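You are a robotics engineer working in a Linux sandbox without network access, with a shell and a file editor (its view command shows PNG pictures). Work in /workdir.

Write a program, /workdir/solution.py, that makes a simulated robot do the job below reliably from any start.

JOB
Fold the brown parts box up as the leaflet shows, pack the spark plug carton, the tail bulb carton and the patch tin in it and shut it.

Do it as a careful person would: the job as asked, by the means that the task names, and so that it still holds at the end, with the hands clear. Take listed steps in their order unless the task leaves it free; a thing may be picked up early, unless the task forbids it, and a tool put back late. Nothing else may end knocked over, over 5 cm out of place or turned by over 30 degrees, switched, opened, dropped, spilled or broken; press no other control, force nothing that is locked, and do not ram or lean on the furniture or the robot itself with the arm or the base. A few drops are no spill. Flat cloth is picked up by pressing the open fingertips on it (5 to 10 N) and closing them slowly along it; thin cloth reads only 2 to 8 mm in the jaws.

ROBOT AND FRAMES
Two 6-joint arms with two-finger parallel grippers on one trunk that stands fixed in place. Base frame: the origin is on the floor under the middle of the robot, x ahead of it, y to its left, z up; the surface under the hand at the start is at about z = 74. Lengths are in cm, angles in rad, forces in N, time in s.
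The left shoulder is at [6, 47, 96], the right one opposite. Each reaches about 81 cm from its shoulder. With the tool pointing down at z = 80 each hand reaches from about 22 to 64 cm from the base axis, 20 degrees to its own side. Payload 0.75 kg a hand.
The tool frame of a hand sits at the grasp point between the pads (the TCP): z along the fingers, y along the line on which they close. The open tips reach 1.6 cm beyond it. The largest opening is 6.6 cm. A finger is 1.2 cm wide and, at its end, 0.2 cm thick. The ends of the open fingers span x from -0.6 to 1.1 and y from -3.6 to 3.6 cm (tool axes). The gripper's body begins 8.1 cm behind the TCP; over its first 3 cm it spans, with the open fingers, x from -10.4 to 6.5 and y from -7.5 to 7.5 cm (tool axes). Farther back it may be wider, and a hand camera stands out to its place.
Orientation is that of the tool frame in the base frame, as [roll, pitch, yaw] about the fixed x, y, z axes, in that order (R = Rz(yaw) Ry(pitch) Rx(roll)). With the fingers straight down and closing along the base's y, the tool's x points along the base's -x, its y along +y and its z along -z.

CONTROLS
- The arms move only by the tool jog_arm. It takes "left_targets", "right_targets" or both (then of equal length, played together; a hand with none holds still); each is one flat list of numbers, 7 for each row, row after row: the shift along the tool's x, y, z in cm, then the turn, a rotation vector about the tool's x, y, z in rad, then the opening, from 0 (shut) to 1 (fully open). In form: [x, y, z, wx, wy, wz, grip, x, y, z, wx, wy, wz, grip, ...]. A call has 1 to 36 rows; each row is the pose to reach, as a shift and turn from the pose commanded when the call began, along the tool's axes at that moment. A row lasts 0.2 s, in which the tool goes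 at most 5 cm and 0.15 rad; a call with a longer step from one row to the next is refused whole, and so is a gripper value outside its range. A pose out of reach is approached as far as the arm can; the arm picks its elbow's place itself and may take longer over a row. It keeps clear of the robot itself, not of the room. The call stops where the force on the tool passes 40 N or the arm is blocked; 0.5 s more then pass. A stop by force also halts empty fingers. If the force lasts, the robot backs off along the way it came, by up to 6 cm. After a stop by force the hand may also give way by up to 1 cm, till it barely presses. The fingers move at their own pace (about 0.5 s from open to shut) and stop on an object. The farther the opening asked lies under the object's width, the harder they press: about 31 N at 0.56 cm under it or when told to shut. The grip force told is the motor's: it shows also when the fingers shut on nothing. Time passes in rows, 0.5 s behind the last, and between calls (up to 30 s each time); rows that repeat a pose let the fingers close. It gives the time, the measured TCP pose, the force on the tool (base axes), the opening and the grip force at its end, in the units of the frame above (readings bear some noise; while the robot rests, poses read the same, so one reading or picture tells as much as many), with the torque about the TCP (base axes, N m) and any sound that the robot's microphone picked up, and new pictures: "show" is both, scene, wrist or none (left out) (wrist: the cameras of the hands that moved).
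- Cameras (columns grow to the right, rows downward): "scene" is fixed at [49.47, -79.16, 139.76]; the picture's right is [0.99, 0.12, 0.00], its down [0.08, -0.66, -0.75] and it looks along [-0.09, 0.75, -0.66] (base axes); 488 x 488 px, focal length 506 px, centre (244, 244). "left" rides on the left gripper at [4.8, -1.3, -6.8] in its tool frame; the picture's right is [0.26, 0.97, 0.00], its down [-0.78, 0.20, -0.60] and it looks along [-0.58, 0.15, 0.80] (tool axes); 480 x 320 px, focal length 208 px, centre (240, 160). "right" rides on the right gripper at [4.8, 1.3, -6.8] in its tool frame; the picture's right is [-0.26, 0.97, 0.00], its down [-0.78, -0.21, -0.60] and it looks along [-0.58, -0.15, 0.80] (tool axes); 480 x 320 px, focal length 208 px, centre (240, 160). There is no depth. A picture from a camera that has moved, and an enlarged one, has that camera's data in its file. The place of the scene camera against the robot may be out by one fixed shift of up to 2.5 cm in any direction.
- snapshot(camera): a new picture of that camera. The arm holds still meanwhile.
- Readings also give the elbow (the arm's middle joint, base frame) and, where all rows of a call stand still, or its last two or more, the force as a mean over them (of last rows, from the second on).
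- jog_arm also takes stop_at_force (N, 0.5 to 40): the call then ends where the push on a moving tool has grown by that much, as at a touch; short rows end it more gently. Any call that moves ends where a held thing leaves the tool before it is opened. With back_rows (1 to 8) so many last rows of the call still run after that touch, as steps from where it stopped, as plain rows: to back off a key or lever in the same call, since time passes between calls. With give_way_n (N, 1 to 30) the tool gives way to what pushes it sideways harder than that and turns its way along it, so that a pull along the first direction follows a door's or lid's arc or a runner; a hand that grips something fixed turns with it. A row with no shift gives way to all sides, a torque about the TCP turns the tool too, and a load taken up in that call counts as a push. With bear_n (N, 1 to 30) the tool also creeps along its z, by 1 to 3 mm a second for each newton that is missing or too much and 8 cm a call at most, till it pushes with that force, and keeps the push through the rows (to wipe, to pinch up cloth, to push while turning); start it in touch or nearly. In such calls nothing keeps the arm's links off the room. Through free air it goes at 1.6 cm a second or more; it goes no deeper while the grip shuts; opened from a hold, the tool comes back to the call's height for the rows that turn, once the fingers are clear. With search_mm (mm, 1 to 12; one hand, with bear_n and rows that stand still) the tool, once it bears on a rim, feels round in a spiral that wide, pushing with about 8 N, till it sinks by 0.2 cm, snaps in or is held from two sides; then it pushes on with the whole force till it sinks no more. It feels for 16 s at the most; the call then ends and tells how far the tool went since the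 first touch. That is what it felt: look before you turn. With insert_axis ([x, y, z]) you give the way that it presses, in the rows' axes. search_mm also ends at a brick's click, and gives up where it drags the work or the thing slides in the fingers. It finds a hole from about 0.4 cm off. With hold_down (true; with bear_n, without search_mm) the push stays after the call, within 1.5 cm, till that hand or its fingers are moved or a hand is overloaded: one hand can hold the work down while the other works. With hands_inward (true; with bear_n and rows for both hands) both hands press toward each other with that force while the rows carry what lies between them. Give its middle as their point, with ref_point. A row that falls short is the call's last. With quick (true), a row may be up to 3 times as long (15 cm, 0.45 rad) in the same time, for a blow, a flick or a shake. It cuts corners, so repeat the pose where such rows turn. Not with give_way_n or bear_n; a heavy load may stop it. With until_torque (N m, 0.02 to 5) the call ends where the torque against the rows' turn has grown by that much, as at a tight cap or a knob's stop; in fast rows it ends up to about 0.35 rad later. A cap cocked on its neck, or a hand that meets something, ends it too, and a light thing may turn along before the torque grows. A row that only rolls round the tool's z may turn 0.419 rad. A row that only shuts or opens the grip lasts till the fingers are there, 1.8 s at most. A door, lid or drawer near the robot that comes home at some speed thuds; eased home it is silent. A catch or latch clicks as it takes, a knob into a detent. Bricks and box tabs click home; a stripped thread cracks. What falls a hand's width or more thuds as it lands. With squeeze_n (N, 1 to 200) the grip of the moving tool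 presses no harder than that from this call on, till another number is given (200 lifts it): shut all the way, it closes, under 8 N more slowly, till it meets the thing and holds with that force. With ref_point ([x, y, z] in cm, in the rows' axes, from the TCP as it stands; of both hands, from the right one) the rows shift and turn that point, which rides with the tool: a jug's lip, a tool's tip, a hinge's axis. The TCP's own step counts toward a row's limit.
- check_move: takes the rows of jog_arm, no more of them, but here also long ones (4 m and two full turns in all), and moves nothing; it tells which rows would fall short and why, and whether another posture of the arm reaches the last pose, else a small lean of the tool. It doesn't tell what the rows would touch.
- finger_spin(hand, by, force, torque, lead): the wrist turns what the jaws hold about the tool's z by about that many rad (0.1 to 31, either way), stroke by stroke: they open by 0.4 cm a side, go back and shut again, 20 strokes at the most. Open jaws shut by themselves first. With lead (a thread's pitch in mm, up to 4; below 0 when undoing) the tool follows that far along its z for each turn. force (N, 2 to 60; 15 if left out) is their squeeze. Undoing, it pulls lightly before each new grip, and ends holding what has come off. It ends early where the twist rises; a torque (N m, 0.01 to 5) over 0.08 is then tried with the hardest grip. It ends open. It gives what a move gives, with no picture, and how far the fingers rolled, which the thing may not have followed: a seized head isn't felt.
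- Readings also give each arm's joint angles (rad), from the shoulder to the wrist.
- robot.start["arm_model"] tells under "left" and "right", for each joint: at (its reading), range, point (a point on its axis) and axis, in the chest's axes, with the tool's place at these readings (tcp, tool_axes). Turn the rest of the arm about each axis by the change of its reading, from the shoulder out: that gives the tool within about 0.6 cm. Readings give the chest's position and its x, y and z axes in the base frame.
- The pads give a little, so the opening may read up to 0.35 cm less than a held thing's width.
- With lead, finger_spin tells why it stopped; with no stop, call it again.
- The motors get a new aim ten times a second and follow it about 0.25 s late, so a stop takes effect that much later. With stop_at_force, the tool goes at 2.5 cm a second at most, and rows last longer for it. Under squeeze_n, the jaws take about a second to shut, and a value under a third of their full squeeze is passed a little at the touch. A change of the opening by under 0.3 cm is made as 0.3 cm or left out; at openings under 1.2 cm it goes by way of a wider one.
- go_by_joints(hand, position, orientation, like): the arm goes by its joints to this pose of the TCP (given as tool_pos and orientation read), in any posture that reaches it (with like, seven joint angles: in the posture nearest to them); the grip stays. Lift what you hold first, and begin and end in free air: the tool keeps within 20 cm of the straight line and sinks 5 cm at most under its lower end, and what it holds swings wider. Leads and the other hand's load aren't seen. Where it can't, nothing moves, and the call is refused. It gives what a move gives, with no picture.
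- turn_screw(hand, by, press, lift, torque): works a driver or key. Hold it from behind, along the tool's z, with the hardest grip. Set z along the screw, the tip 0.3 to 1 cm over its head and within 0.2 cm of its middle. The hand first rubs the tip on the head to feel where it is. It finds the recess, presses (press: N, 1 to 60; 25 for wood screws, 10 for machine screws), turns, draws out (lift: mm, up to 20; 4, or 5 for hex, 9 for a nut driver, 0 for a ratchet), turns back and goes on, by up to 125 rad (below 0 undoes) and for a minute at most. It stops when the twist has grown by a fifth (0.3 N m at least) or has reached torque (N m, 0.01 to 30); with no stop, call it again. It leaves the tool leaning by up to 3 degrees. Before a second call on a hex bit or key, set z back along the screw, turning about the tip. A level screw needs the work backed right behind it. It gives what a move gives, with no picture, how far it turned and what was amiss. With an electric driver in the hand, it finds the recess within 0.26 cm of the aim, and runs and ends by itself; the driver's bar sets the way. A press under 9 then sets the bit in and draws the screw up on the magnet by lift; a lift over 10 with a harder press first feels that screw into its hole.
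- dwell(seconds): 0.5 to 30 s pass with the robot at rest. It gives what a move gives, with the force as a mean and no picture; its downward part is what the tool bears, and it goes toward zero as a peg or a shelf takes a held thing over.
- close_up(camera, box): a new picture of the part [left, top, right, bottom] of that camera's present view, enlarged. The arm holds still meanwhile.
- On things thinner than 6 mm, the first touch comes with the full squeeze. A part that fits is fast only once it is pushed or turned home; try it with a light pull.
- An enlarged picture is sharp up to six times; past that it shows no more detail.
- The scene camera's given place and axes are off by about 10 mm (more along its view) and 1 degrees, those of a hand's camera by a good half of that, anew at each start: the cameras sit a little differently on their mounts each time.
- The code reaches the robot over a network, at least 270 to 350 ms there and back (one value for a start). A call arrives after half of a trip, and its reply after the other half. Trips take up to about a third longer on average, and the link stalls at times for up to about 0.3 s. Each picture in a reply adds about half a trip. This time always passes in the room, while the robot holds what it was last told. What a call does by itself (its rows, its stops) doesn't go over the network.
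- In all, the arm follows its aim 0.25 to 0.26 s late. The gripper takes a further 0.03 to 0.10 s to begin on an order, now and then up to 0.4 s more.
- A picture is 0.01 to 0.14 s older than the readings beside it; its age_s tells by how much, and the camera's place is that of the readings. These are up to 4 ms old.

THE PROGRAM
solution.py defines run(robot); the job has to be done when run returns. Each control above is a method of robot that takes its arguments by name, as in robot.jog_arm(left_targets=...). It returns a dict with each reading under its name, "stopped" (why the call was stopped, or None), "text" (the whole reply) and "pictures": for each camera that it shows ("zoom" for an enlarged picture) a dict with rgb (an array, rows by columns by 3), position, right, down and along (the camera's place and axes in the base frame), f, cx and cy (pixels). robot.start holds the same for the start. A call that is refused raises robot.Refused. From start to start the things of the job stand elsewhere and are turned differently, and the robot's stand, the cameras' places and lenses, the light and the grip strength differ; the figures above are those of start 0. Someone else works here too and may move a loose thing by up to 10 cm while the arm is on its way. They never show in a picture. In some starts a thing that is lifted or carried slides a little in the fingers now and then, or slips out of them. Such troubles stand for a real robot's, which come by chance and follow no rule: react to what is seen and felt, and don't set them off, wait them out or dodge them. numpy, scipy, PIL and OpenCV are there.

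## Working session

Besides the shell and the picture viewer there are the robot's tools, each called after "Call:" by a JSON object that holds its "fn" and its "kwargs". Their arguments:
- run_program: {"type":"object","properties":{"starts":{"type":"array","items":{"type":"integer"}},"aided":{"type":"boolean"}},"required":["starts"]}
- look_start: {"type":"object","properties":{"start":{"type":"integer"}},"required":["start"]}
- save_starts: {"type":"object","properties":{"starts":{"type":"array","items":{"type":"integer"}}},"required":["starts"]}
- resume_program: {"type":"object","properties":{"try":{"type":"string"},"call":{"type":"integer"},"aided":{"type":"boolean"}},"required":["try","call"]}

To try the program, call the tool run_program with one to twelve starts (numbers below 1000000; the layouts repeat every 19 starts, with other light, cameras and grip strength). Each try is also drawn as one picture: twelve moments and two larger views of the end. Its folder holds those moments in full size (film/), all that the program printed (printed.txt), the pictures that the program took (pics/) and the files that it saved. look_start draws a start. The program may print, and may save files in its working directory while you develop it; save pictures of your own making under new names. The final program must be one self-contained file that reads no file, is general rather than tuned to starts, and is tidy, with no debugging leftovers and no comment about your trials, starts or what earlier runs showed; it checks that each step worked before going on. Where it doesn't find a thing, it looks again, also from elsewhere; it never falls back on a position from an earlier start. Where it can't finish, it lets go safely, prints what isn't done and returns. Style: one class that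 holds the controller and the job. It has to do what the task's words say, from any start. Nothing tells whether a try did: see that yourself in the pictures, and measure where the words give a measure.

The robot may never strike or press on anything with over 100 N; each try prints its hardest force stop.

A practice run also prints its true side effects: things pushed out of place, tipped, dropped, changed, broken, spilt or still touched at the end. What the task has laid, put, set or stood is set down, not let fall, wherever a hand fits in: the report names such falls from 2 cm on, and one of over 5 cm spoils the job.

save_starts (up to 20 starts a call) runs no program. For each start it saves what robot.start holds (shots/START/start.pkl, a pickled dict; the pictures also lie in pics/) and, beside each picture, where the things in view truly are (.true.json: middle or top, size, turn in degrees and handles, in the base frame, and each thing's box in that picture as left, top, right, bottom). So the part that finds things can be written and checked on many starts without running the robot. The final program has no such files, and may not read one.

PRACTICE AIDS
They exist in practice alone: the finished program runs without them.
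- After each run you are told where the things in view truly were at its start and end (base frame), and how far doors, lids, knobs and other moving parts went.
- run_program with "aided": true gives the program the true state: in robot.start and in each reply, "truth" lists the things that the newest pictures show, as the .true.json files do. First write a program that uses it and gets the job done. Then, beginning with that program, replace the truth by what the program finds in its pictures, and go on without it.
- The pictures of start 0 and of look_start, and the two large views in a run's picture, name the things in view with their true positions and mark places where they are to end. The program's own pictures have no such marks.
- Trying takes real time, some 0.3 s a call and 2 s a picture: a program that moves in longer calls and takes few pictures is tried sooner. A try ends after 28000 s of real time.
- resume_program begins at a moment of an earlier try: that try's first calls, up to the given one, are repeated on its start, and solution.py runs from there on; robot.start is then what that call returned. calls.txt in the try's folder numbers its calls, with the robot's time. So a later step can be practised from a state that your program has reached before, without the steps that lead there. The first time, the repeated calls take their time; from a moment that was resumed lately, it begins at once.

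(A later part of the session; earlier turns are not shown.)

```bash
cd /workdir; wc -l src/*.py; cat src/a_head.py
```

```text
  222 src/a_head.py
  237 src/b_sight.py
  200 src/c_motion.py
   54 src/d_vision.py
  105 src/e_setup.py
  167 src/f_look.py
  166 src/g_hand.py
  364 src/h_job.py
 1515 total
"""Folds the parts box as its leaflet shows, packs three things in it and shuts it.

Lengths are in cm and forces in N; angles are in degrees, except joint angles and rotation vectors.
The work frame is the base frame, mirrored in y where needed so that the lid lies towards -y.
The box frame has its origin on the table under the middle of the floor, Y towards the lid, X across.
"""
import re
from collections import namedtuple
from contextlib import suppress
from types import SimpleNamespace as Record

import cv2
import numpy as np
from scipy.spatial.distance import cdist
from scipy.spatial.transform import Rotation

rad, deg, norm = np.radians, np.degrees, np.linalg.norm


def vec(*values):
    return np.array(values, float)


def rotation(vector):
    return cv2.Rodrigues(np.asarray(vector, float))[0]


def turn_between(start, end):
    """The rotation vector from one orientation to another, in the axes of the first."""
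    return Rotation.from_matrix(start.T @ end).as_rotvec()


def about_y(angle):
    c, s = np.cos(angle), np.sin(angle)
    return np.array([[c, 0, s], [0, 1, 0], [-s, 0, c]])


def about_z(angle):
    c, s = np.cos(angle), np.sin(angle)
    return np.array([[c, -s, 0], [s, c, 0], [0, 0, 1]])


def polar(length, angle):
    return length * vec(np.cos(rad(angle)), np.sin(rad(angle)))


def bearing(vector):
    return deg(np.arctan2(vector[1], vector[0]))


def wrapped(angle, period=360):
    return (angle + period / 2) % period - period / 2


UP = vec(0, 0, 1)
TABLE = 74.0
TABLE_FRICTION = .35

# ---------------------------------------------------------------------------------------------- the arms

UPPER_ARM, FOREARM, HAND = vec(5.95, 0, 30), 30.0, 19.97
JOINT_LOW, JOINT_HIGH = vec(-3.05, -1.81, .035, -3.05, -1.83, -3.05), vec(3.05, 1.22, 3.1, 3.05, 2.2, 3.05)
JOINT_STIFFNESS = vec(43, 215, 215, 78, 37, 10.4)            # N m / rad
JOINT_SAG = vec(0, 2.6, 2.0, 5, 3, 0) / 1000                 # rad per N m of the arm's own weight
JOINT_DRAG = vec(1.3, 1, 3, 1.5, 3, 1) / 1000                # rad of lag from friction ...
JOINT_DRAG_LOADED = vec(0, 1.65, 1, 0, 0, 0) / 1000          # ... and its growth per N m of load
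OPEN = 6.6
TIP = vec(.35, 0, 1.65)                                      # the end of the shut fingers, in tool axes
HEEL = vec(.85, 0, 1.65)                                     # their lowest corner while the tool leans forwards
INNER, MIDDLE, OUTER = -1, 0, 1
RESTS = (22, 46, 92, 0), (19, 33, 94, -48), (20, 52, 91, 20), (27, 46, 112, 0)     # x, y, z and heading of the left TCP

Way = namedtuple("Way", "pos rot width force", defaults=(None,) * 4)


def links(shoulder, q):
    """The TCP's place and orientation, and the point and axis of each joint."""
    waist = about_z(q[0])
    upper = waist @ about_y(q[1])
    fore = upper @ about_y(q[2])
    rolled = fore @ about_z(q[3])
    tool = rolled @ about_y(q[4]) @ about_z(q[5])
    elbow = shoulder + upper @ UPPER_ARM
    wrist = elbow + fore[:, 2] * FOREARM
    return Record(pos=wrist + tool[:, 2] * HAND, rot=tool, elbow=elbow, wrist=wrist,
                  crook=shoulder + upper[:, 2] * UPPER_ARM[2],
                  points=np.array([shoulder, shoulder, elbow, wrist, wrist, wrist]),
                  axes=np.array([UP, waist[:, 1], waist[:, 1], fore[:, 2], rolled[:, 1], tool[:, 2]]))


def posture(shoulder, pos, rot):
    """The joint angles for a pose of the TCP, or None where it is out of reach."""
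    wrist = pos - rot[:, 2] * HAND - shoulder
    upper, crook = norm(UPPER_ARM), np.arctan2(UPPER_ARM[0], UPPER_ARM[2])
    cosine = (wrist @ wrist - upper ** 2 - FOREARM ** 2) / (2 * upper * FOREARM)
    if abs(cosine) > 1:
        return None
    bend = np.arccos(cosine)
    waist = np.arctan2(wrist[1], wrist[0])
    lean = np.arctan2(norm(wrist[:2]), wrist[2]) - np.arctan2(FOREARM * np.sin(bend), upper + FOREARM * cosine)
    hand = (about_z(waist) @ about_y(lean + bend)).T @ rot
    q = vec(waist, lean - crook, bend + crook, np.arctan2(hand[1, 2], hand[0, 2]),
            np.arccos(np.clip(hand[2, 2], -1, 1)), np.arctan2(hand[2, 1], -hand[2, 0]))
    return q if ((JOINT_LOW < q) & (q < JOINT_HIGH)).all() else None


def at_ease(shoulder, pos, rot):
    """Whether the arm takes a pose with its elbow and its wrist well bent and its wrist not wound up."""
    q = posture(shoulder, pos, rot)
    return q is not None and q[2] > .85 and q[1] < 1.1 and .3 < q[4] < 2 and abs(q[3]) < 1.2 and abs(q[5]) < 2


def own_weight(arm):
    """The torque (N m) that the weight of the arm, given by its links, puts on each joint."""
    masses = ((.48, arm.elbow, 2), (.85, (arm.elbow + arm.wrist) / 2, 3), (.95, arm.wrist + 8 * arm.rot[:, 2], 5))
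    return sum(-.0981 * kg * np.cross(arm.axes, place - arm.points)[:, 2] * (np.arange(6) < carriers)
               for kg, place, carriers in masses)


def body(arm, opening):
    """Spheres that cover an arm, given by its links."""
    tool = [((0, 0, -20), (0, 0, -11), 4), ((0, -7, -9.5), (0, 7, -9.5), 2.2), ((-8, 0, -11), (3, 0, -11), 2.5),
            ((-8, 0, -11), (-9, 0, -12), 4), ((5, 0, -8), (4, 0, -10), 1.8),
            *(((.3, side * opening / 2, 1), (0, side * (opening / 2 + 1.5), -8), 1.2) for side in (1, -1))]
    bars = [(arm.points[0] - 12 * UP, arm.points[0], 7), (arm.points[0], arm.crook, 4), (arm.crook, arm.elbow, 4.5),
            (arm.elbow, arm.wrist, 4), *((arm.pos + arm.rot @ a, arm.pos + arm.rot @ b, r) for a, b, r in tool)]
    return np.array([(*point, radius) for start, end, radius in bars
                     for point in np.linspace(start, end, int(1.5 * norm(end - start) / radius) + 2)])


def tool_rot(heading, tilt=0, roll=0):
    """The tool pointing down, leaning by tilt towards the heading, with its jaws across that heading.
    The roll raises the finger on the left of the heading."""
    return (about_z(rad(heading)) @ rotation([rad(roll), 0, 0]) @ about_y(-rad(tilt)) @ np.diag([-1., 1, -1]))


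# ----------------------------------------------------------------------------------------------- the box

BOARD = .3
WALL = 5.1                                                   # from crease to crease
LID = 14.3
FRONT = 7.65                                                 # from the middle to the front and back creases
SIDE = 9.65
RIM_HEIGHT = 5.45
SET = .62                                                    # the part of a bend that a crease keeps
MIDDLE_STATION, LID_STATION, SHUT_STATION = vec(37, 0, 180), vec(43, -2, 180), vec(41, 0, 180)     # poses of the box
SPRUNG = [{"back": back, "lid": lid, "flap": 52} for back, lid in ((50, 35), (58, 44), (72, 52))]  # a lid that has sprung up

Panel = namedtuple("Panel", "parent hinge outward outline")


def blank_panels():
    """The flat blank: each panel with its parent, its crease and its outline, anticlockwise."""
    def whole(*half):
        return [*half, *((-x, y) for x, y in half[::-1])]

    panels = {
        "floor": (None, (0, 0), (0, 1), whole((9.65, -7.65), (9.65, 7.65))),
        "front": ("floor", (0, -7.65), (0, -1), whole((9.72, -12.85), (9.72, -7.65))),
        "top": ("front", (0, -12.78), (0, -1), whole((9.33, -13.44), (9.33, -12.78))),
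        "inner": ("top", (0, -13.44), (0, -1), whole((8.98, -18.35), (9.3, -13.44))),
        "back": ("floor", (0, 7.65), (0, 1), whole((9.62, 7.65), (9.62, 12.75))),
        "lid": ("back", (0, 12.75), (0, 1), whole((9.23, 12.75), (9.23, 27.1))),
        "flap": ("lid", (0, 27.05), (0, 1), whole((8.72, 27.05), (7.57, 31.45))),
    }
    halves = {
        "side": ("floor", (9.65, 0), (1, 0), [(9.65, -7.3), (14.72, -7.3), (14.72, 7.3), (9.65, 7.3)]),
        "front ear": ("side", (0, -7.3), (0, -1),
                      [(9.95, -13.25), (13.5, -13.25), (14.5, -11.25), (14.5, -7.3), (9.95, -7.3)]),
        "back ear": ("side", (0, 7.3), (0, 1), [(9.95, 7.3), (14.5, 7.3), (14.5, 11.25), (13.5, 13.25), (9.95, 13.25)]),
        "wing": ("lid", (9.2, 0), (1, 0), [(9.2, 13.35), (10.6, 13.85), (11.8, 14.95), (12.7, 16.5), (13.47, 18.2),
                                           (13.47, 24.8), (9.2, 26.4)]),
        "tab": ("inner", (0, -18.35), (0, -1), [(3.75, -18.68), (6.8, -18.68), (7, -18.35), (3.58, -18.35)]),
    }
    for hand, sign in (("near", 1), ("far", -1)):
        for name, (parent, hinge, outward, outline) in halves.items():
            panels[f"{hand} {name}"] = (f"{hand} side" if parent == "side" else parent, vec(*hinge) * (sign, 1),
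                                        vec(*outward) * (sign, 1), (np.array(outline) * (sign, 1))[::sign])
    return {name: Panel(parent, vec(*hinge, BOARD / 2), vec(*outward, 0), np.array(outline, float))
            for name, (parent, hinge, outward, outline) in panels.items()}


PANELS = blank_panels()


def panel_frames(pose, folds):
    """Where each panel's flat coordinates lie in the work frame, as rotations and shifts."""
    frames = {None: (about_z(rad(pose[2])), vec(pose[0], pose[1], TABLE))}
    for name, panel in PANELS.items():
        rot, shift = frames[panel.parent]
        fold = rotation(vec(panel.outward[1], -panel.outward[0], 0) * rad(folds[name]))
        frames[name] = (rot @ fold, shift + rot @ (panel.hinge - fold @ panel.hinge))
    return tuple(np.array([frames[name][part] for name in PANELS]) for part in (0, 1))


def rim_samples(spacing=.6):
    """Points along the rim of both faces of each panel: panel index, point, outward direction, rim direction."""
    samples = []
    for index, panel in enumerate(PANELS.values()):
        for start, end in zip(panel.outline, np.roll(panel.outline, -1, 0)):
            length = norm(end - start)
            along = (end - start) / length
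            for distance in np.linspace(.35, length - .35, int(length / spacing)) if length > 1.2 else ():
                samples += [(index, vec(*(start + along * distance), face), vec(along[1], -along[0], 0), vec(*along, 0))
                            for face in (0, BOARD)]
    return Record(**dict(zip(("panel", "point", "outward", "along"), map(np.array, zip(*samples)))))


RIM = rim_samples()


def carried(way, start, end):
    """Where a way comes to if it rides with the box from one pose to another."""
    turn = about_z(rad(end[2] - start[2]))
    return Way(vec(*end[:2], 0) + turn @ (way.pos - vec(*start[:2], 0)), turn @ way.rot)


def on_lid(back, lid, along=LID, flap=0, down=0, out=0):
    """(Y, z) of a point that lies along the lid, down the flap, and out from the panel's middle plane."""
    last = back + lid + (flap if down else 0)
    return vec(FRONT, BOARD / 2) + polar(WALL, back) + polar(along, back + lid) + polar(down, last) + polar(out, last - 90)
```

```bash
cd /workdir; cat src/b_sight.py src/c_motion.py
```

```text
# ----------------------------------------------------------------------------------------------- pictures

# hue: OpenCV range; vivid: least saturation and chroma; slot: X in the box
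Thing = namedtuple("Thing", "size hue vivid slot")
THINGS = {
    "patch tin": Thing(vec(7.5, 4.6, 2.0), (50, 88), (25, 12), 4.3),
    "tail bulb carton": Thing(vec(5.8, 2.8, 2.6), (98, 125), (45, 22), -5.0),
    "spark plug carton": Thing(vec(8.5, 2.4, 2.4), (17, 34), (155, 22), -.8),
}
SLOT_Y = 1.4
GRIP_HEIGHT = 1.0                                            # of the fingertips over a thing's underside
CARRY_HEIGHT = 3.5                                           # of that underside over the table
GREY = 100                                                   # the level to which the table is brought in a picture


def estimate(residuals, spread, start=None, weight=1.0, rounds=3):
    """Robust Gauss-Newton fit of values expected within spread of zero. Returns them and their information."""
    values = np.zeros(len(spread)) if start is None else start
    for _ in range(rounds):
        misses = residuals(values)
        slopes = np.array([residuals(values + step) - misses for step in np.diag(spread * 1e-4)]) * 1e4
        weighted = slopes * weight / (1 + misses ** 2)
        information = weighted @ slopes.T + np.eye(len(spread))
        values = values - spread * np.linalg.solve(information, weighted @ misses + values / spread)
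    return values, information / np.outer(spread, spread)


def shifted(camera, error):
    return camera[0] + error[:3], rotation(error[3:]) @ camera[1]


def project(view, camera, points):
    """The pixels and depths of points."""
    seen = (points - camera[0]) @ camera[1]
    return seen[..., :2] / np.maximum(seen[..., 2:], .5) * view.focus + view.centre, seen[..., 2]


def sight_lines(view, camera, pixels):
    """The direction through each pixel, per unit of depth."""
    return np.c_[(pixels - view.centre) / view.focus, np.ones(len(pixels))] @ camera[1].T


def look_up(image, pixels, outside=0):
    """The values of a one-channel image at a table of pixels."""
    return cv2.remap(image, pixels.astype("f4"), None, cv2.INTER_LINEAR, borderValue=outside)


def warmth(rgb):
    return (rgb[..., 0] - rgb[..., 2]) / (rgb[..., 0] + rgb[..., 2] + 20)


def table_colour(picture):
    """The colour that a camera gives the grey table, which is cooler than the board and brighter than the arms."""
    points = np.array([(x, y, TABLE) for x in range(22, 56) for y in range(-45, 46)])
    axes = np.stack([picture["right"], picture["down"], picture["along"]], 1)
    lens = Record(focus=picture["f"], centre=vec(picture["cx"], picture["cy"]))
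    pixels = project(lens, (picture["position"], axes), points)[0].astype(int)
    pixels = pixels[((pixels >= 0) & (pixels < picture["rgb"].shape[1::-1])).all(1)]
    colours = cv2.blur(picture["rgb"].astype("f4"), (3, 3))[pixels[:, 1], pixels[:, 0]]
    colours = colours[warmth(colours) < np.percentile(warmth(colours), 20) + .1]
    return np.median(colours[colours.mean(1) >= np.percentile(colours.mean(1), 40)], 0)


def placed(frames, panels, points, moved=True):
    return np.einsum("nij,nj->ni", frames[0][panels], points) + frames[1][panels] * moved


def board_depths(frames, origin, lines):
    """How far each of the lines from the origin goes until it meets a panel."""
    depths = np.full(len(lines), np.inf)
    for panel, rot, shift in zip(PANELS.values(), *frames):
        start, ways = (origin - shift) @ rot, lines @ rot
        edges = np.roll(panel.outline, -1, 0) - panel.outline
        normals = edges[:, ::-1] * (1, -1) / norm(edges, axis=1)[:, None]
        normals = np.r_[np.c_[normals, np.zeros(len(edges))], [UP, -UP]]
        limits = np.r_[(normals[:-2, :2] * panel.outline).sum(1), BOARD, 0]
        rates = ways @ normals.T + 1e-12
        reach = (limits - normals @ start) / rates
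        entry = np.where(rates < 0, reach, 0).max(1)
        depths = np.where(entry < np.where(rates > 0, reach, np.inf).min(1), np.minimum(depths, entry), depths)
    return depths


def silhouette(view, camera, frames, whole=False):
    """The rim samples that bound the box in a picture, with their pixels, normals and pixels per cm.
    The whole of it includes the inner edges, which stand out against farther parts of the box."""
    points = placed(frames, RIM.panel, RIM.point)
    pixels, depths = project(view, camera, points)
    index = np.flatnonzero((depths > 4) & (pixels > 2).all(1) & (pixels < vec(*view.tint.shape[::-1]) - 3).all(1))
    points, pixels, scale = points[index], pixels[index], view.focus / depths[index]
    along = project(view, camera, points + .02 * placed(frames, RIM.panel[index], RIM.along[index], False))[0] - pixels
    outward = RIM.outward[index] + np.outer(RIM.point[index, 2] / BOARD * 2 - 1, UP)
    outward = project(view, camera, points + .02 * placed(frames, RIM.panel[index], outward, False))[0] - pixels
    normals = along[:, ::-1] * (1, -1) / (norm(along, axis=1)[:, None] + 1e-9)
    normals *= np.sign((normals * outward).sum(1))[:, None]
    beyond = np.min([board_depths(frames, camera[0], sight_lines(view, camera, pixels + normals * gap * scale[:, None]))
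                     for gap in (.02, .45)], 0) - depths[index]
    free = (norm(along, axis=1) > .005 * scale) & (beyond > 1.2 if whole else np.isinf(beyond))
    return Record(index=index[free], pixels=pixels[free], normals=normals[free], scale=scale[free],
                  points=points[free], inner=np.isfinite(beyond[free]))


def find_edges(view, camera, frames, reach):
    """The edges of brown board in a picture, within reach (cm) of where the silhouette is expected."""
    rim = silhouette(view, camera, frames)
    if not len(rim.index):
        return Record(index=rim.index, pixels=rim.pixels, normals=rim.normals, scale=rim.scale, visible=0)
    radius = np.clip(reach * rim.scale, 2.5, 30)[:, None]
    steps = np.arange(-np.ceil(radius.max()) - 3, radius.max() + 3.1, .5)
    line = rim.pixels[:, None] + rim.normals[:, None] * steps[:, None]
    tint, brown, hidden = look_up(view.tint, line), look_up(view.brown, line), look_up(view.hidden, line, 1)
    steps = steps[6:-6]
    fall = np.maximum(tint[:, 4:-8] - tint[:, 8:-4], 0) * (brown[:, :-12] > .5) * (brown[:, 12:] < .5)
    best = (fall * np.exp(-.5 * (steps / radius) ** 2) * (abs(steps) <= radius)).argmax(1)
    weights = (fall * (abs(steps - steps[best, None]) <= 1)) ** 2
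    offsets = weights @ steps / (weights.sum(1) + 1e-9)
    rows = np.arange(len(best))
    found = (fall[rows, best] > .15 * view.contrast) & (np.maximum(hidden[rows, best], hidden[rows, best + 12]) < .1)
    return Record(index=rim.index[found], pixels=(rim.pixels + rim.normals * offsets[:, None])[found],
                  normals=rim.normals[found], scale=rim.scale[found],
                  visible=(hidden[:, len(steps) // 2:len(steps) // 2 + 13].max(1) < .1).sum())


def align(views, pose, folds, spreads, reaches):
    """Fits the box's pose, some of its folds and the cameras' errors to the edges in the views.
    spreads: those of the pose, of the folds by name, and of each view's camera."""
    pose_spread, fold_spreads, camera_spreads = spreads
    first = 3 + len(fold_spreads)
    spread = np.concatenate([pose_spread, list(fold_spreads.values()), *camera_spreads])

    def state(values):
        changed = {name: folds[name] + change for name, change in zip(fold_spreads, values[3:])}
        cameras = [shifted(view.camera, error) for view, error in zip(views, values[first:].reshape(-1, 6))]
        return pose + values[:3], {**folds, **changed}, cameras

    def misses(values):
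        *box, cameras = state(values)
        frames = panel_frames(*box)
        return np.concatenate([
            ((project(view, camera, placed(frames, RIM.panel[found.index], RIM.point[found.index]))[0] - found.pixels)
             * found.normals).sum(1) / (.4 + found.scale * max(.04, reach / 5))
            for view, camera, found in zip(views, cameras, edges)])

    values = np.zeros(len(spread))
    for reach in reaches:
        *box, cameras = state(values)
        edges = [find_edges(view, camera, panel_frames(*box), reach) for view, camera in zip(views, cameras)]
        values, information = estimate(misses, spread, values, weight=.2)
    matched = (abs(misses(values)) < 2).sum()
    pose, folds, cameras = state(values)
    doubt = np.sqrt(np.diag(np.linalg.inv(information)))
    return Record(pose=pose, folds=folds, cameras=cameras, matched=matched, information=information,
                  share=matched / max(1, sum(found.visible for found in edges)),
                  doubt=doubt[:3], fold_doubt=dict(zip(fold_spreads, doubt[3:])))


def agreement(view, pose, folds, shifts):
    """For each shift of the box, how many points on both sides of its silhouette agree with the picture."""
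    rim = silhouette(view, view.camera, panel_frames(pose, folds))
    some = slice(None, None, len(rim.index) // 150 + 1)
    across = np.c_[rim.normals[some], np.zeros(len(rim.index[some]))] @ view.camera[1].T
    score = np.zeros(len(shifts))
    for side in (-1, 1) if len(across) else ():
        pixels, depths = project(view, view.camera, rim.points[some] + .6 * side * across + shifts[:, None])
        score -= side * (look_up(view.evidence, pixels) * (depths > 2)).sum(1) * some.step
    return score


def support(views, cameras, pose, folds):
    """How much more of the box's edges is borne out by the views than not. Edges that overlap count once."""
    score, frames = 0, panel_frames(pose, folds)
    for view, camera in zip(views, cameras):
        rim = silhouette(view, camera, frames, whole=True)
        if len(rim.index):
            line = rim.pixels[:, None] + (rim.normals * rim.scale[:, None])[:, None] * np.linspace(-.4, .4, 11)[:, None]
            light, brown, hidden = look_up(view.light, line), look_up(view.brown, line), look_up(view.hidden, line, 1)
            inner = (np.ptp(light[:, 2:-2], 1) / .24).clip(0, 1) * np.minimum(brown[:, 0], brown[:, -1])
            edge = np.where(rim.inner, inner, brown[:, 2] - brown[:, -3]).clip(0, 1)
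            crowd = np.exp(-.5 * (cdist(rim.pixels, rim.pixels) / (.35 * rim.scale[:, None])) ** 2).sum(1)
            score += (2 * edge - 1) / crowd @ (hidden[:, 2:-2].max(1) < .1)
    return score


def search(views, pose, folds, span, turn):
    """The pose within span (cm) and turn (degrees) at which the box's silhouette fits the views best."""
    for spacing in (1.5, .5):
        grid, turns = (step * np.arange(-(most // step), most // step + 1)
                       for most, step in ((span, spacing), (turn, 3 * spacing)))
        shifts = np.array([(x, y, 0) for x in grid for y in grid])
        scores = np.array([sum(agreement(view, pose + angle * UP, folds, shifts) for view in views) for angle in turns])
        angle, shift = np.unravel_index(scores.argmax(), scores.shape)
        pose, span, turn = pose + shifts[shift] + turns[angle] * UP, 1.5, 4.5
    return pose


def fit_thing(view, thing, floor):
    """Fits the thing's shape to each patch of its colour in a view. Returns pairs of misfit (cm) and pose."""
    hue, saturation, _ = cv2.split(cv2.cvtColor(view.balanced, cv2.COLOR_RGB2HSV))
    mask = ((thing.hue[0] <= hue) & (hue <= thing.hue[1]) & (saturation > thing.vivid[0])
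            & (np.ptp(view.balanced, 2) > thing.vivid[1]))
    count, labels = cv2.connectedComponents(cv2.dilate(mask.astype("u1"), np.ones((7, 7), "u1")))
    corners = np.array([(x, y, z) for x in (-.5, .5) for y in (-.5, .5) for z in (0, 1)]) * thing.size
    ways = np.array([polar(1, angle) for angle in range(0, 360, 10)])
    found = []
    for label in range(1, count):
        patch = np.argwhere((labels == label) & mask)[:, ::-1].astype(float)
        line = sight_lines(view, view.camera, patch.mean(0)[None])[0]
        depth = (TABLE + floor + thing.size[2] / 2 - view.camera[0][2]) / min(line[2], -1e-3)
        middle, scale = view.camera[0] + line * depth, view.focus / depth
        if len(patch) < .5 * thing.size[1] * thing.size[2] * scale ** 2 or not (20 < middle[0] < 80 and abs(middle[1]) < 65):
            continue
        farthest = patch[(patch @ ways.T).argmax(0)]
        covered = look_up(view.hidden, (farthest + 3 * ways)[None], 1)[0] > .5

        def misses(values):
            points = corners @ about_z(rad(heading + values[2])).T + vec(*(middle[:2] + values[:2]), TABLE + floor)
            gaps = (project(view, view.camera, points)[0] @ ways.T).max(0) - (farthest * ways).sum(1) + values[3]
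            return np.where(covered & (gaps > 0), 0, gaps) / (1 + .1 * scale)

        fits = []
        for heading in (0, 45, 90, 135):
            values = estimate(misses, vec(3, 3, 30, .4), rounds=8)[0]
            fits.append((abs(misses(values)).mean() * (1 / scale + .1) + .3 * covered.mean() + .2 / scale,
                         vec(*(middle[:2] + values[:2]), heading + values[2])))
        found.append(min(fits, key=lambda fit: fit[0]))
    return found


class Miss(Exception):
    """A step did not come off."""


# turn from the blank's bearing, distance beyond it, height, spin, tilt, roll
SWEEP = ((0, -12, 22, 0, 15, 0), (8, -4, 15, 55, 10, 0), (4, -4, 13, 60, 5, 30), (0, 0, 12, 10, 35, 0),
         (-6, 0, 15, -50, 15, 0), (-4, 0, 13, -55, 5, -30), (0, -8, 11, 5, 5, 0), (0, -4, 20, 0, 10, 0))


class BoxJob:
    """Drives the two arms through the job."""

    def __init__(self, robot):
        self.robot, self.reply = robot, robot.start
        self.clicks, self.rest = 0, 0
        self.scene_error = np.zeros(6)
        self.scene_picture = robot.start["pictures"]["scene"]
        self.gains = {name: GREY / table_colour(picture) for name, picture in robot.start["pictures"].items()}
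        self.pose, self.folds = vec(43, 5, 180), dict.fromkeys(PANELS, 0.0)
        self.places, self.packed, self.ears_in, self.locked = {}, {}, set(), False
        self.take_arms(mirrored=False)

    # ------------------------------------------------------------------------------------------ readings

    def take_arms(self, mirrored):
        """Assigns the arm on the side of the box's front wall and the arm on the side of its lid."""
        self.mirror = vec(1, -1 if mirrored else 1, 1)
        self.arms = self.front_arm, self.lid_arm = [
            Record(name=name, side=side, shoulder=vec(6, 47 * side, 96), offsets=np.zeros(6), eye=np.zeros(6),
                   trim=np.zeros(6), heading=np.zeros(6), toe=TIP, width=OPEN)
            for name, side in zip(("right", "left") if mirrored else ("left", "right"), (1, -1))]
        for arm in self.arms:
            arm.rests = self.rest_ways(arm)
            self.resync(arm)
            self.aim_at_rest(arm)

    def call(self, control, **arguments):
        reply = getattr(self.robot, control)(**arguments)
        if "left_joint angles" in reply:
            self.reply = reply
        self.clicks += sum(line.count("click") for line in reply["text"].splitlines() if "heard" in line)
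        return reply

    def joints(self, arm):
        """The joint angles as read."""
        angles = vec(*self.reply[arm.name + "_joint angles"])[[0, 1, 3, 4, 5, 6]]
        return angles * (vec(-1, 1, 1, -1, 1, -1) if arm.side > 0 else 1)

    def measured(self, arm):
        return links(arm.shoulder, self.joints(arm) + arm.offsets)

    def opening(self, arm):
        return self.reply[arm.name + "_width"]

    def other(self, arm):
        return self.lid_arm if arm is self.front_arm else self.front_arm

    def box_rot(self):
        return about_z(rad(self.pose[2]))

    def from_box(self, *point):
        return vec(*self.pose[:2], TABLE) + self.box_rot() @ point

    def to_box(self, point):
        return (point - vec(*self.pose[:2], TABLE)) @ self.box_rot()

    # -------------------------------------------------------------------------------------------- motion

    def resync(self, arm):
        """Takes the pose that the arm rests in as the one it was last told."""
        q = self.joints(arm)
        told = links(arm.shoulder, q - JOINT_SAG * own_weight(links(arm.shoulder, q)))
        arm.told = Way(*shifted((told.pos, told.rot), arm.trim), arm.width)

    def aim_at_rest(self, arm):
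        now = self.measured(arm)
        arm.aim, arm.last = Way(now.pos, now.rot, arm.width, np.zeros(3)), self.joints(arm) + arm.offsets

    def command(self, arm, q, force, width):
        """The pose to tell so that the soft arm comes to the posture q and pushes with the force."""
        now = links(arm.shoulder, q)
        weight = own_weight(now)
        push = np.cross(now.axes, now.pos + now.rot @ arm.toe - now.points) @ force / 100
        q = q + push / JOINT_STIFFNESS
        arm.heading, arm.last = np.clip(arm.heading + (q - arm.last) / .002, -1, 1), q
        drag = arm.heading * (JOINT_DRAG + JOINT_DRAG_LOADED * abs(weight - push))
        told = links(arm.shoulder, q - arm.offsets + drag - JOINT_SAG * weight)
        return Way(*shifted((told.pos, told.rot), arm.trim), width)

    def rows(self, arm, ways, step, turn):
        """Commands that lead through the ways, in steps of at most step (cm) and turn (rad)."""
        start, path = arm.aim, []
        for way in ways:
            end = Way(*(old if new is None else new for old, new in zip(start, way)))
            spin = turn_between(start.rot, end.rot)
            count = max(norm(end.pos - start.pos) / step, norm(spin) / turn, norm(end.force - start.force) / 4)
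            for part in np.linspace(0, 1, max(1, int(np.ceil(count))) + 1)[1:]:
                q = posture(arm.shoulder, start.pos + (end.pos - start.pos) * part, start.rot @ rotation(spin * part))
                if q is None:
                    raise Miss("a place is out of reach")
                path.append((q, start.force + (end.force - start.force) * part, end.width))
            start = end
        arm.aim = start
        return [self.command(arm, *point) for point in path]

    def send(self, plans, rest=1, **options):
        """Plays the commands of one or both arms, given as pairs of arm and rows."""
        arms = [arm for arm, _ in plans]
        queue = [[rows[min(index, len(rows) - 1)] for _, rows in plans]
                 for index in range(max(len(rows) for _, rows in plans) + rest)]
        while queue:
            path, last = [], [arm.told for arm in arms]
            while queue and len(path) < 36:
                spins = [turn_between(old.rot, new.rot) for old, new in zip(last, queue[0])]
                parts = int(max(max(norm(new.pos - old.pos) / 4.5, norm(spin) / .145)
                                for old, new, spin in zip(last, queue[0], spins))) + 1
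                last = queue.pop(0) if parts == 1 else [
                    Way(old.pos + (new.pos - old.pos) / parts, old.rot @ rotation(spin / parts), old.width)
                    for old, new, spin in zip(last, queue[0], spins)]
                path.append(last)
            for arm, rows in zip(arms, zip(*path)):
                options[arm.name + "_targets"] = [float(value) for row in rows for value in (
                    *((row.pos - arm.told.pos) @ arm.told.rot * self.mirror),
                    *(turn_between(arm.told.rot, row.rot) * self.mirror * self.mirror[1]),
                    np.clip(row.width / OPEN, 0, 1))]
                arm.told, arm.width = rows[-1], rows[-1].width
            stopped = self.call("jog_arm", **options)["stopped"]
            if stopped:
                halted = [arm for arm in self.arms if arm.name + "_targets" in options or arm.name + " hand" in stopped]
                for arm in halted:
                    self.resync(arm)
                if "held thing" not in stopped:
                    for arm in halted:
                        self.aim_at_rest(arm)
                    raise Miss("the hand was stopped")
                queue[:0] = path[int(re.search(r"row (\d+)", stopped).group(1)) - 1:]

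    def move(self, arm, *ways, step=2.5, turn=.11, **options):
        self.send([(arm, self.rows(arm, ways, step, turn))], **options)

    def move_both(self, ways, step=2.5, turn=.11, **options):
        self.send([(arm, self.rows(arm, own, step, turn)) for arm, own in zip(self.arms, ways)], **options)

    def settle(self, arm):
        """Trims away what the arm, in free air, still lacks of its aim."""
        for _ in range(2):
            now = self.measured(arm)
            error = np.r_[arm.aim.pos - now.pos, now.rot @ turn_between(now.rot, arm.aim.rot)]
            if norm(error[:3]) < .15 and norm(error[3:]) < .012:
                return
            arm.trim += error * vec(.75, .75, .75, .5, .5, .5)
            q = posture(arm.shoulder, arm.aim.pos, arm.aim.rot)
            arm.last = q - .75 * (q - self.joints(arm) - arm.offsets)
            self.send([(arm, [self.command(arm, q, np.zeros(3), arm.width)])])

    def swing(self, arm, way, height):
        """Ways that rise to a height over the table, swing by the joints, clear of the box, and sink to the way's end."""
        rim = placed(panel_frames(self.pose, self.folds), RIM.panel, RIM.point)

        def raised(pos, level):
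            slope = rim[:, 2] + 2.8 - 1.2 * (norm(rim[:, :2] - pos[:2], axis=1) - 7).clip(0)
            return vec(*pos[:2], max(pos[2], level, slope.max() + TIP[2]))

        ends = [Way(raised(end.pos, TABLE + height + TIP[2]), end.rot) for end in (arm.aim, way)]
        first, last = (posture(arm.shoulder, end.pos, end.rot) for end in ends)
        if first is None or last is None:
            raise Miss("a place is out of reach")
        fine = [links(arm.shoulder, q) for q in np.linspace(first, last, 61)]
        fine = [Way(raised(now.pos, TABLE + height + TIP[2]), now.rot, way.width) for now in fine]
        effort = np.cumsum([0] + [max(norm(b.pos - a.pos) / 3.2, norm(turn_between(a.rot, b.rot)) / .12)
                                  for a, b in zip(fine, fine[1:])])
        picks = np.searchsorted(effort, np.linspace(0, effort[-1], int(effort[-1]) + 2)[1:-1])
        return [Way(force=np.zeros(3)), ends[0], *(fine[pick] for pick in picks), ends[1], way]

    def travel(self, arm, way, height=9.0):
        self.move(arm, *self.swing(arm, way, height), step=4, turn=.14)

    def rest_ways(self, arm):
        """The poses in which an arm may rest, first those that hide least of the box from the scene camera."""
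        eye = self.mirror * self.scene_picture["position"]
        lines = np.array([(x, y, TABLE) for x in range(28, 58, 3) for y in range(-30, 25, 3)]) - eye
        lines /= norm(lines, axis=1)[:, None]

        def hidden(way):
            spheres = body(links(arm.shoulder, posture(arm.shoulder, way.pos, way.rot)), OPEN)
            return (norm(np.cross(lines[:, None], spheres[:, :3] - eye), axis=2) < spheres[:, 3]).any(1).mean().round(2)

        return sorted((Way(vec(x, y * arm.side, z), tool_rot(heading * arm.side, 7), OPEN) for x, y, z, heading in RESTS),
                      key=hidden)

    def park(self, arm, height=9.0):
        if norm(arm.aim.pos - arm.rests[self.rest].pos) > 1:
            self.travel(arm, arm.rests[self.rest], height)

    def way(self, arm, point, rot, width=None, force=(0, 0, 0), toe=TIP):
        """The way that brings a point of the tool to a point of the box frame, pushing with a force in its axes."""
        arm.toe = toe
        return Way(self.from_box(*point) - rot @ toe, rot, width, self.box_rot() @ force)

    def leaning(self, arm, points, heading=None):
        """The most upright orientation, leaning away from the shoulder, in which the arm reaches points with ease."""
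        away = bearing(np.mean(points, 0) - arm.shoulder)
        heading = away if heading is None else heading
        for lean in range(8, 50, 4):
            rot = tool_rot(heading, *polar(lean, away - heading))
            if all(at_ease(arm.shoulder, point - rot @ TIP, rot) for point in points):
                return rot
        raise Miss("a place is out of reach")
```

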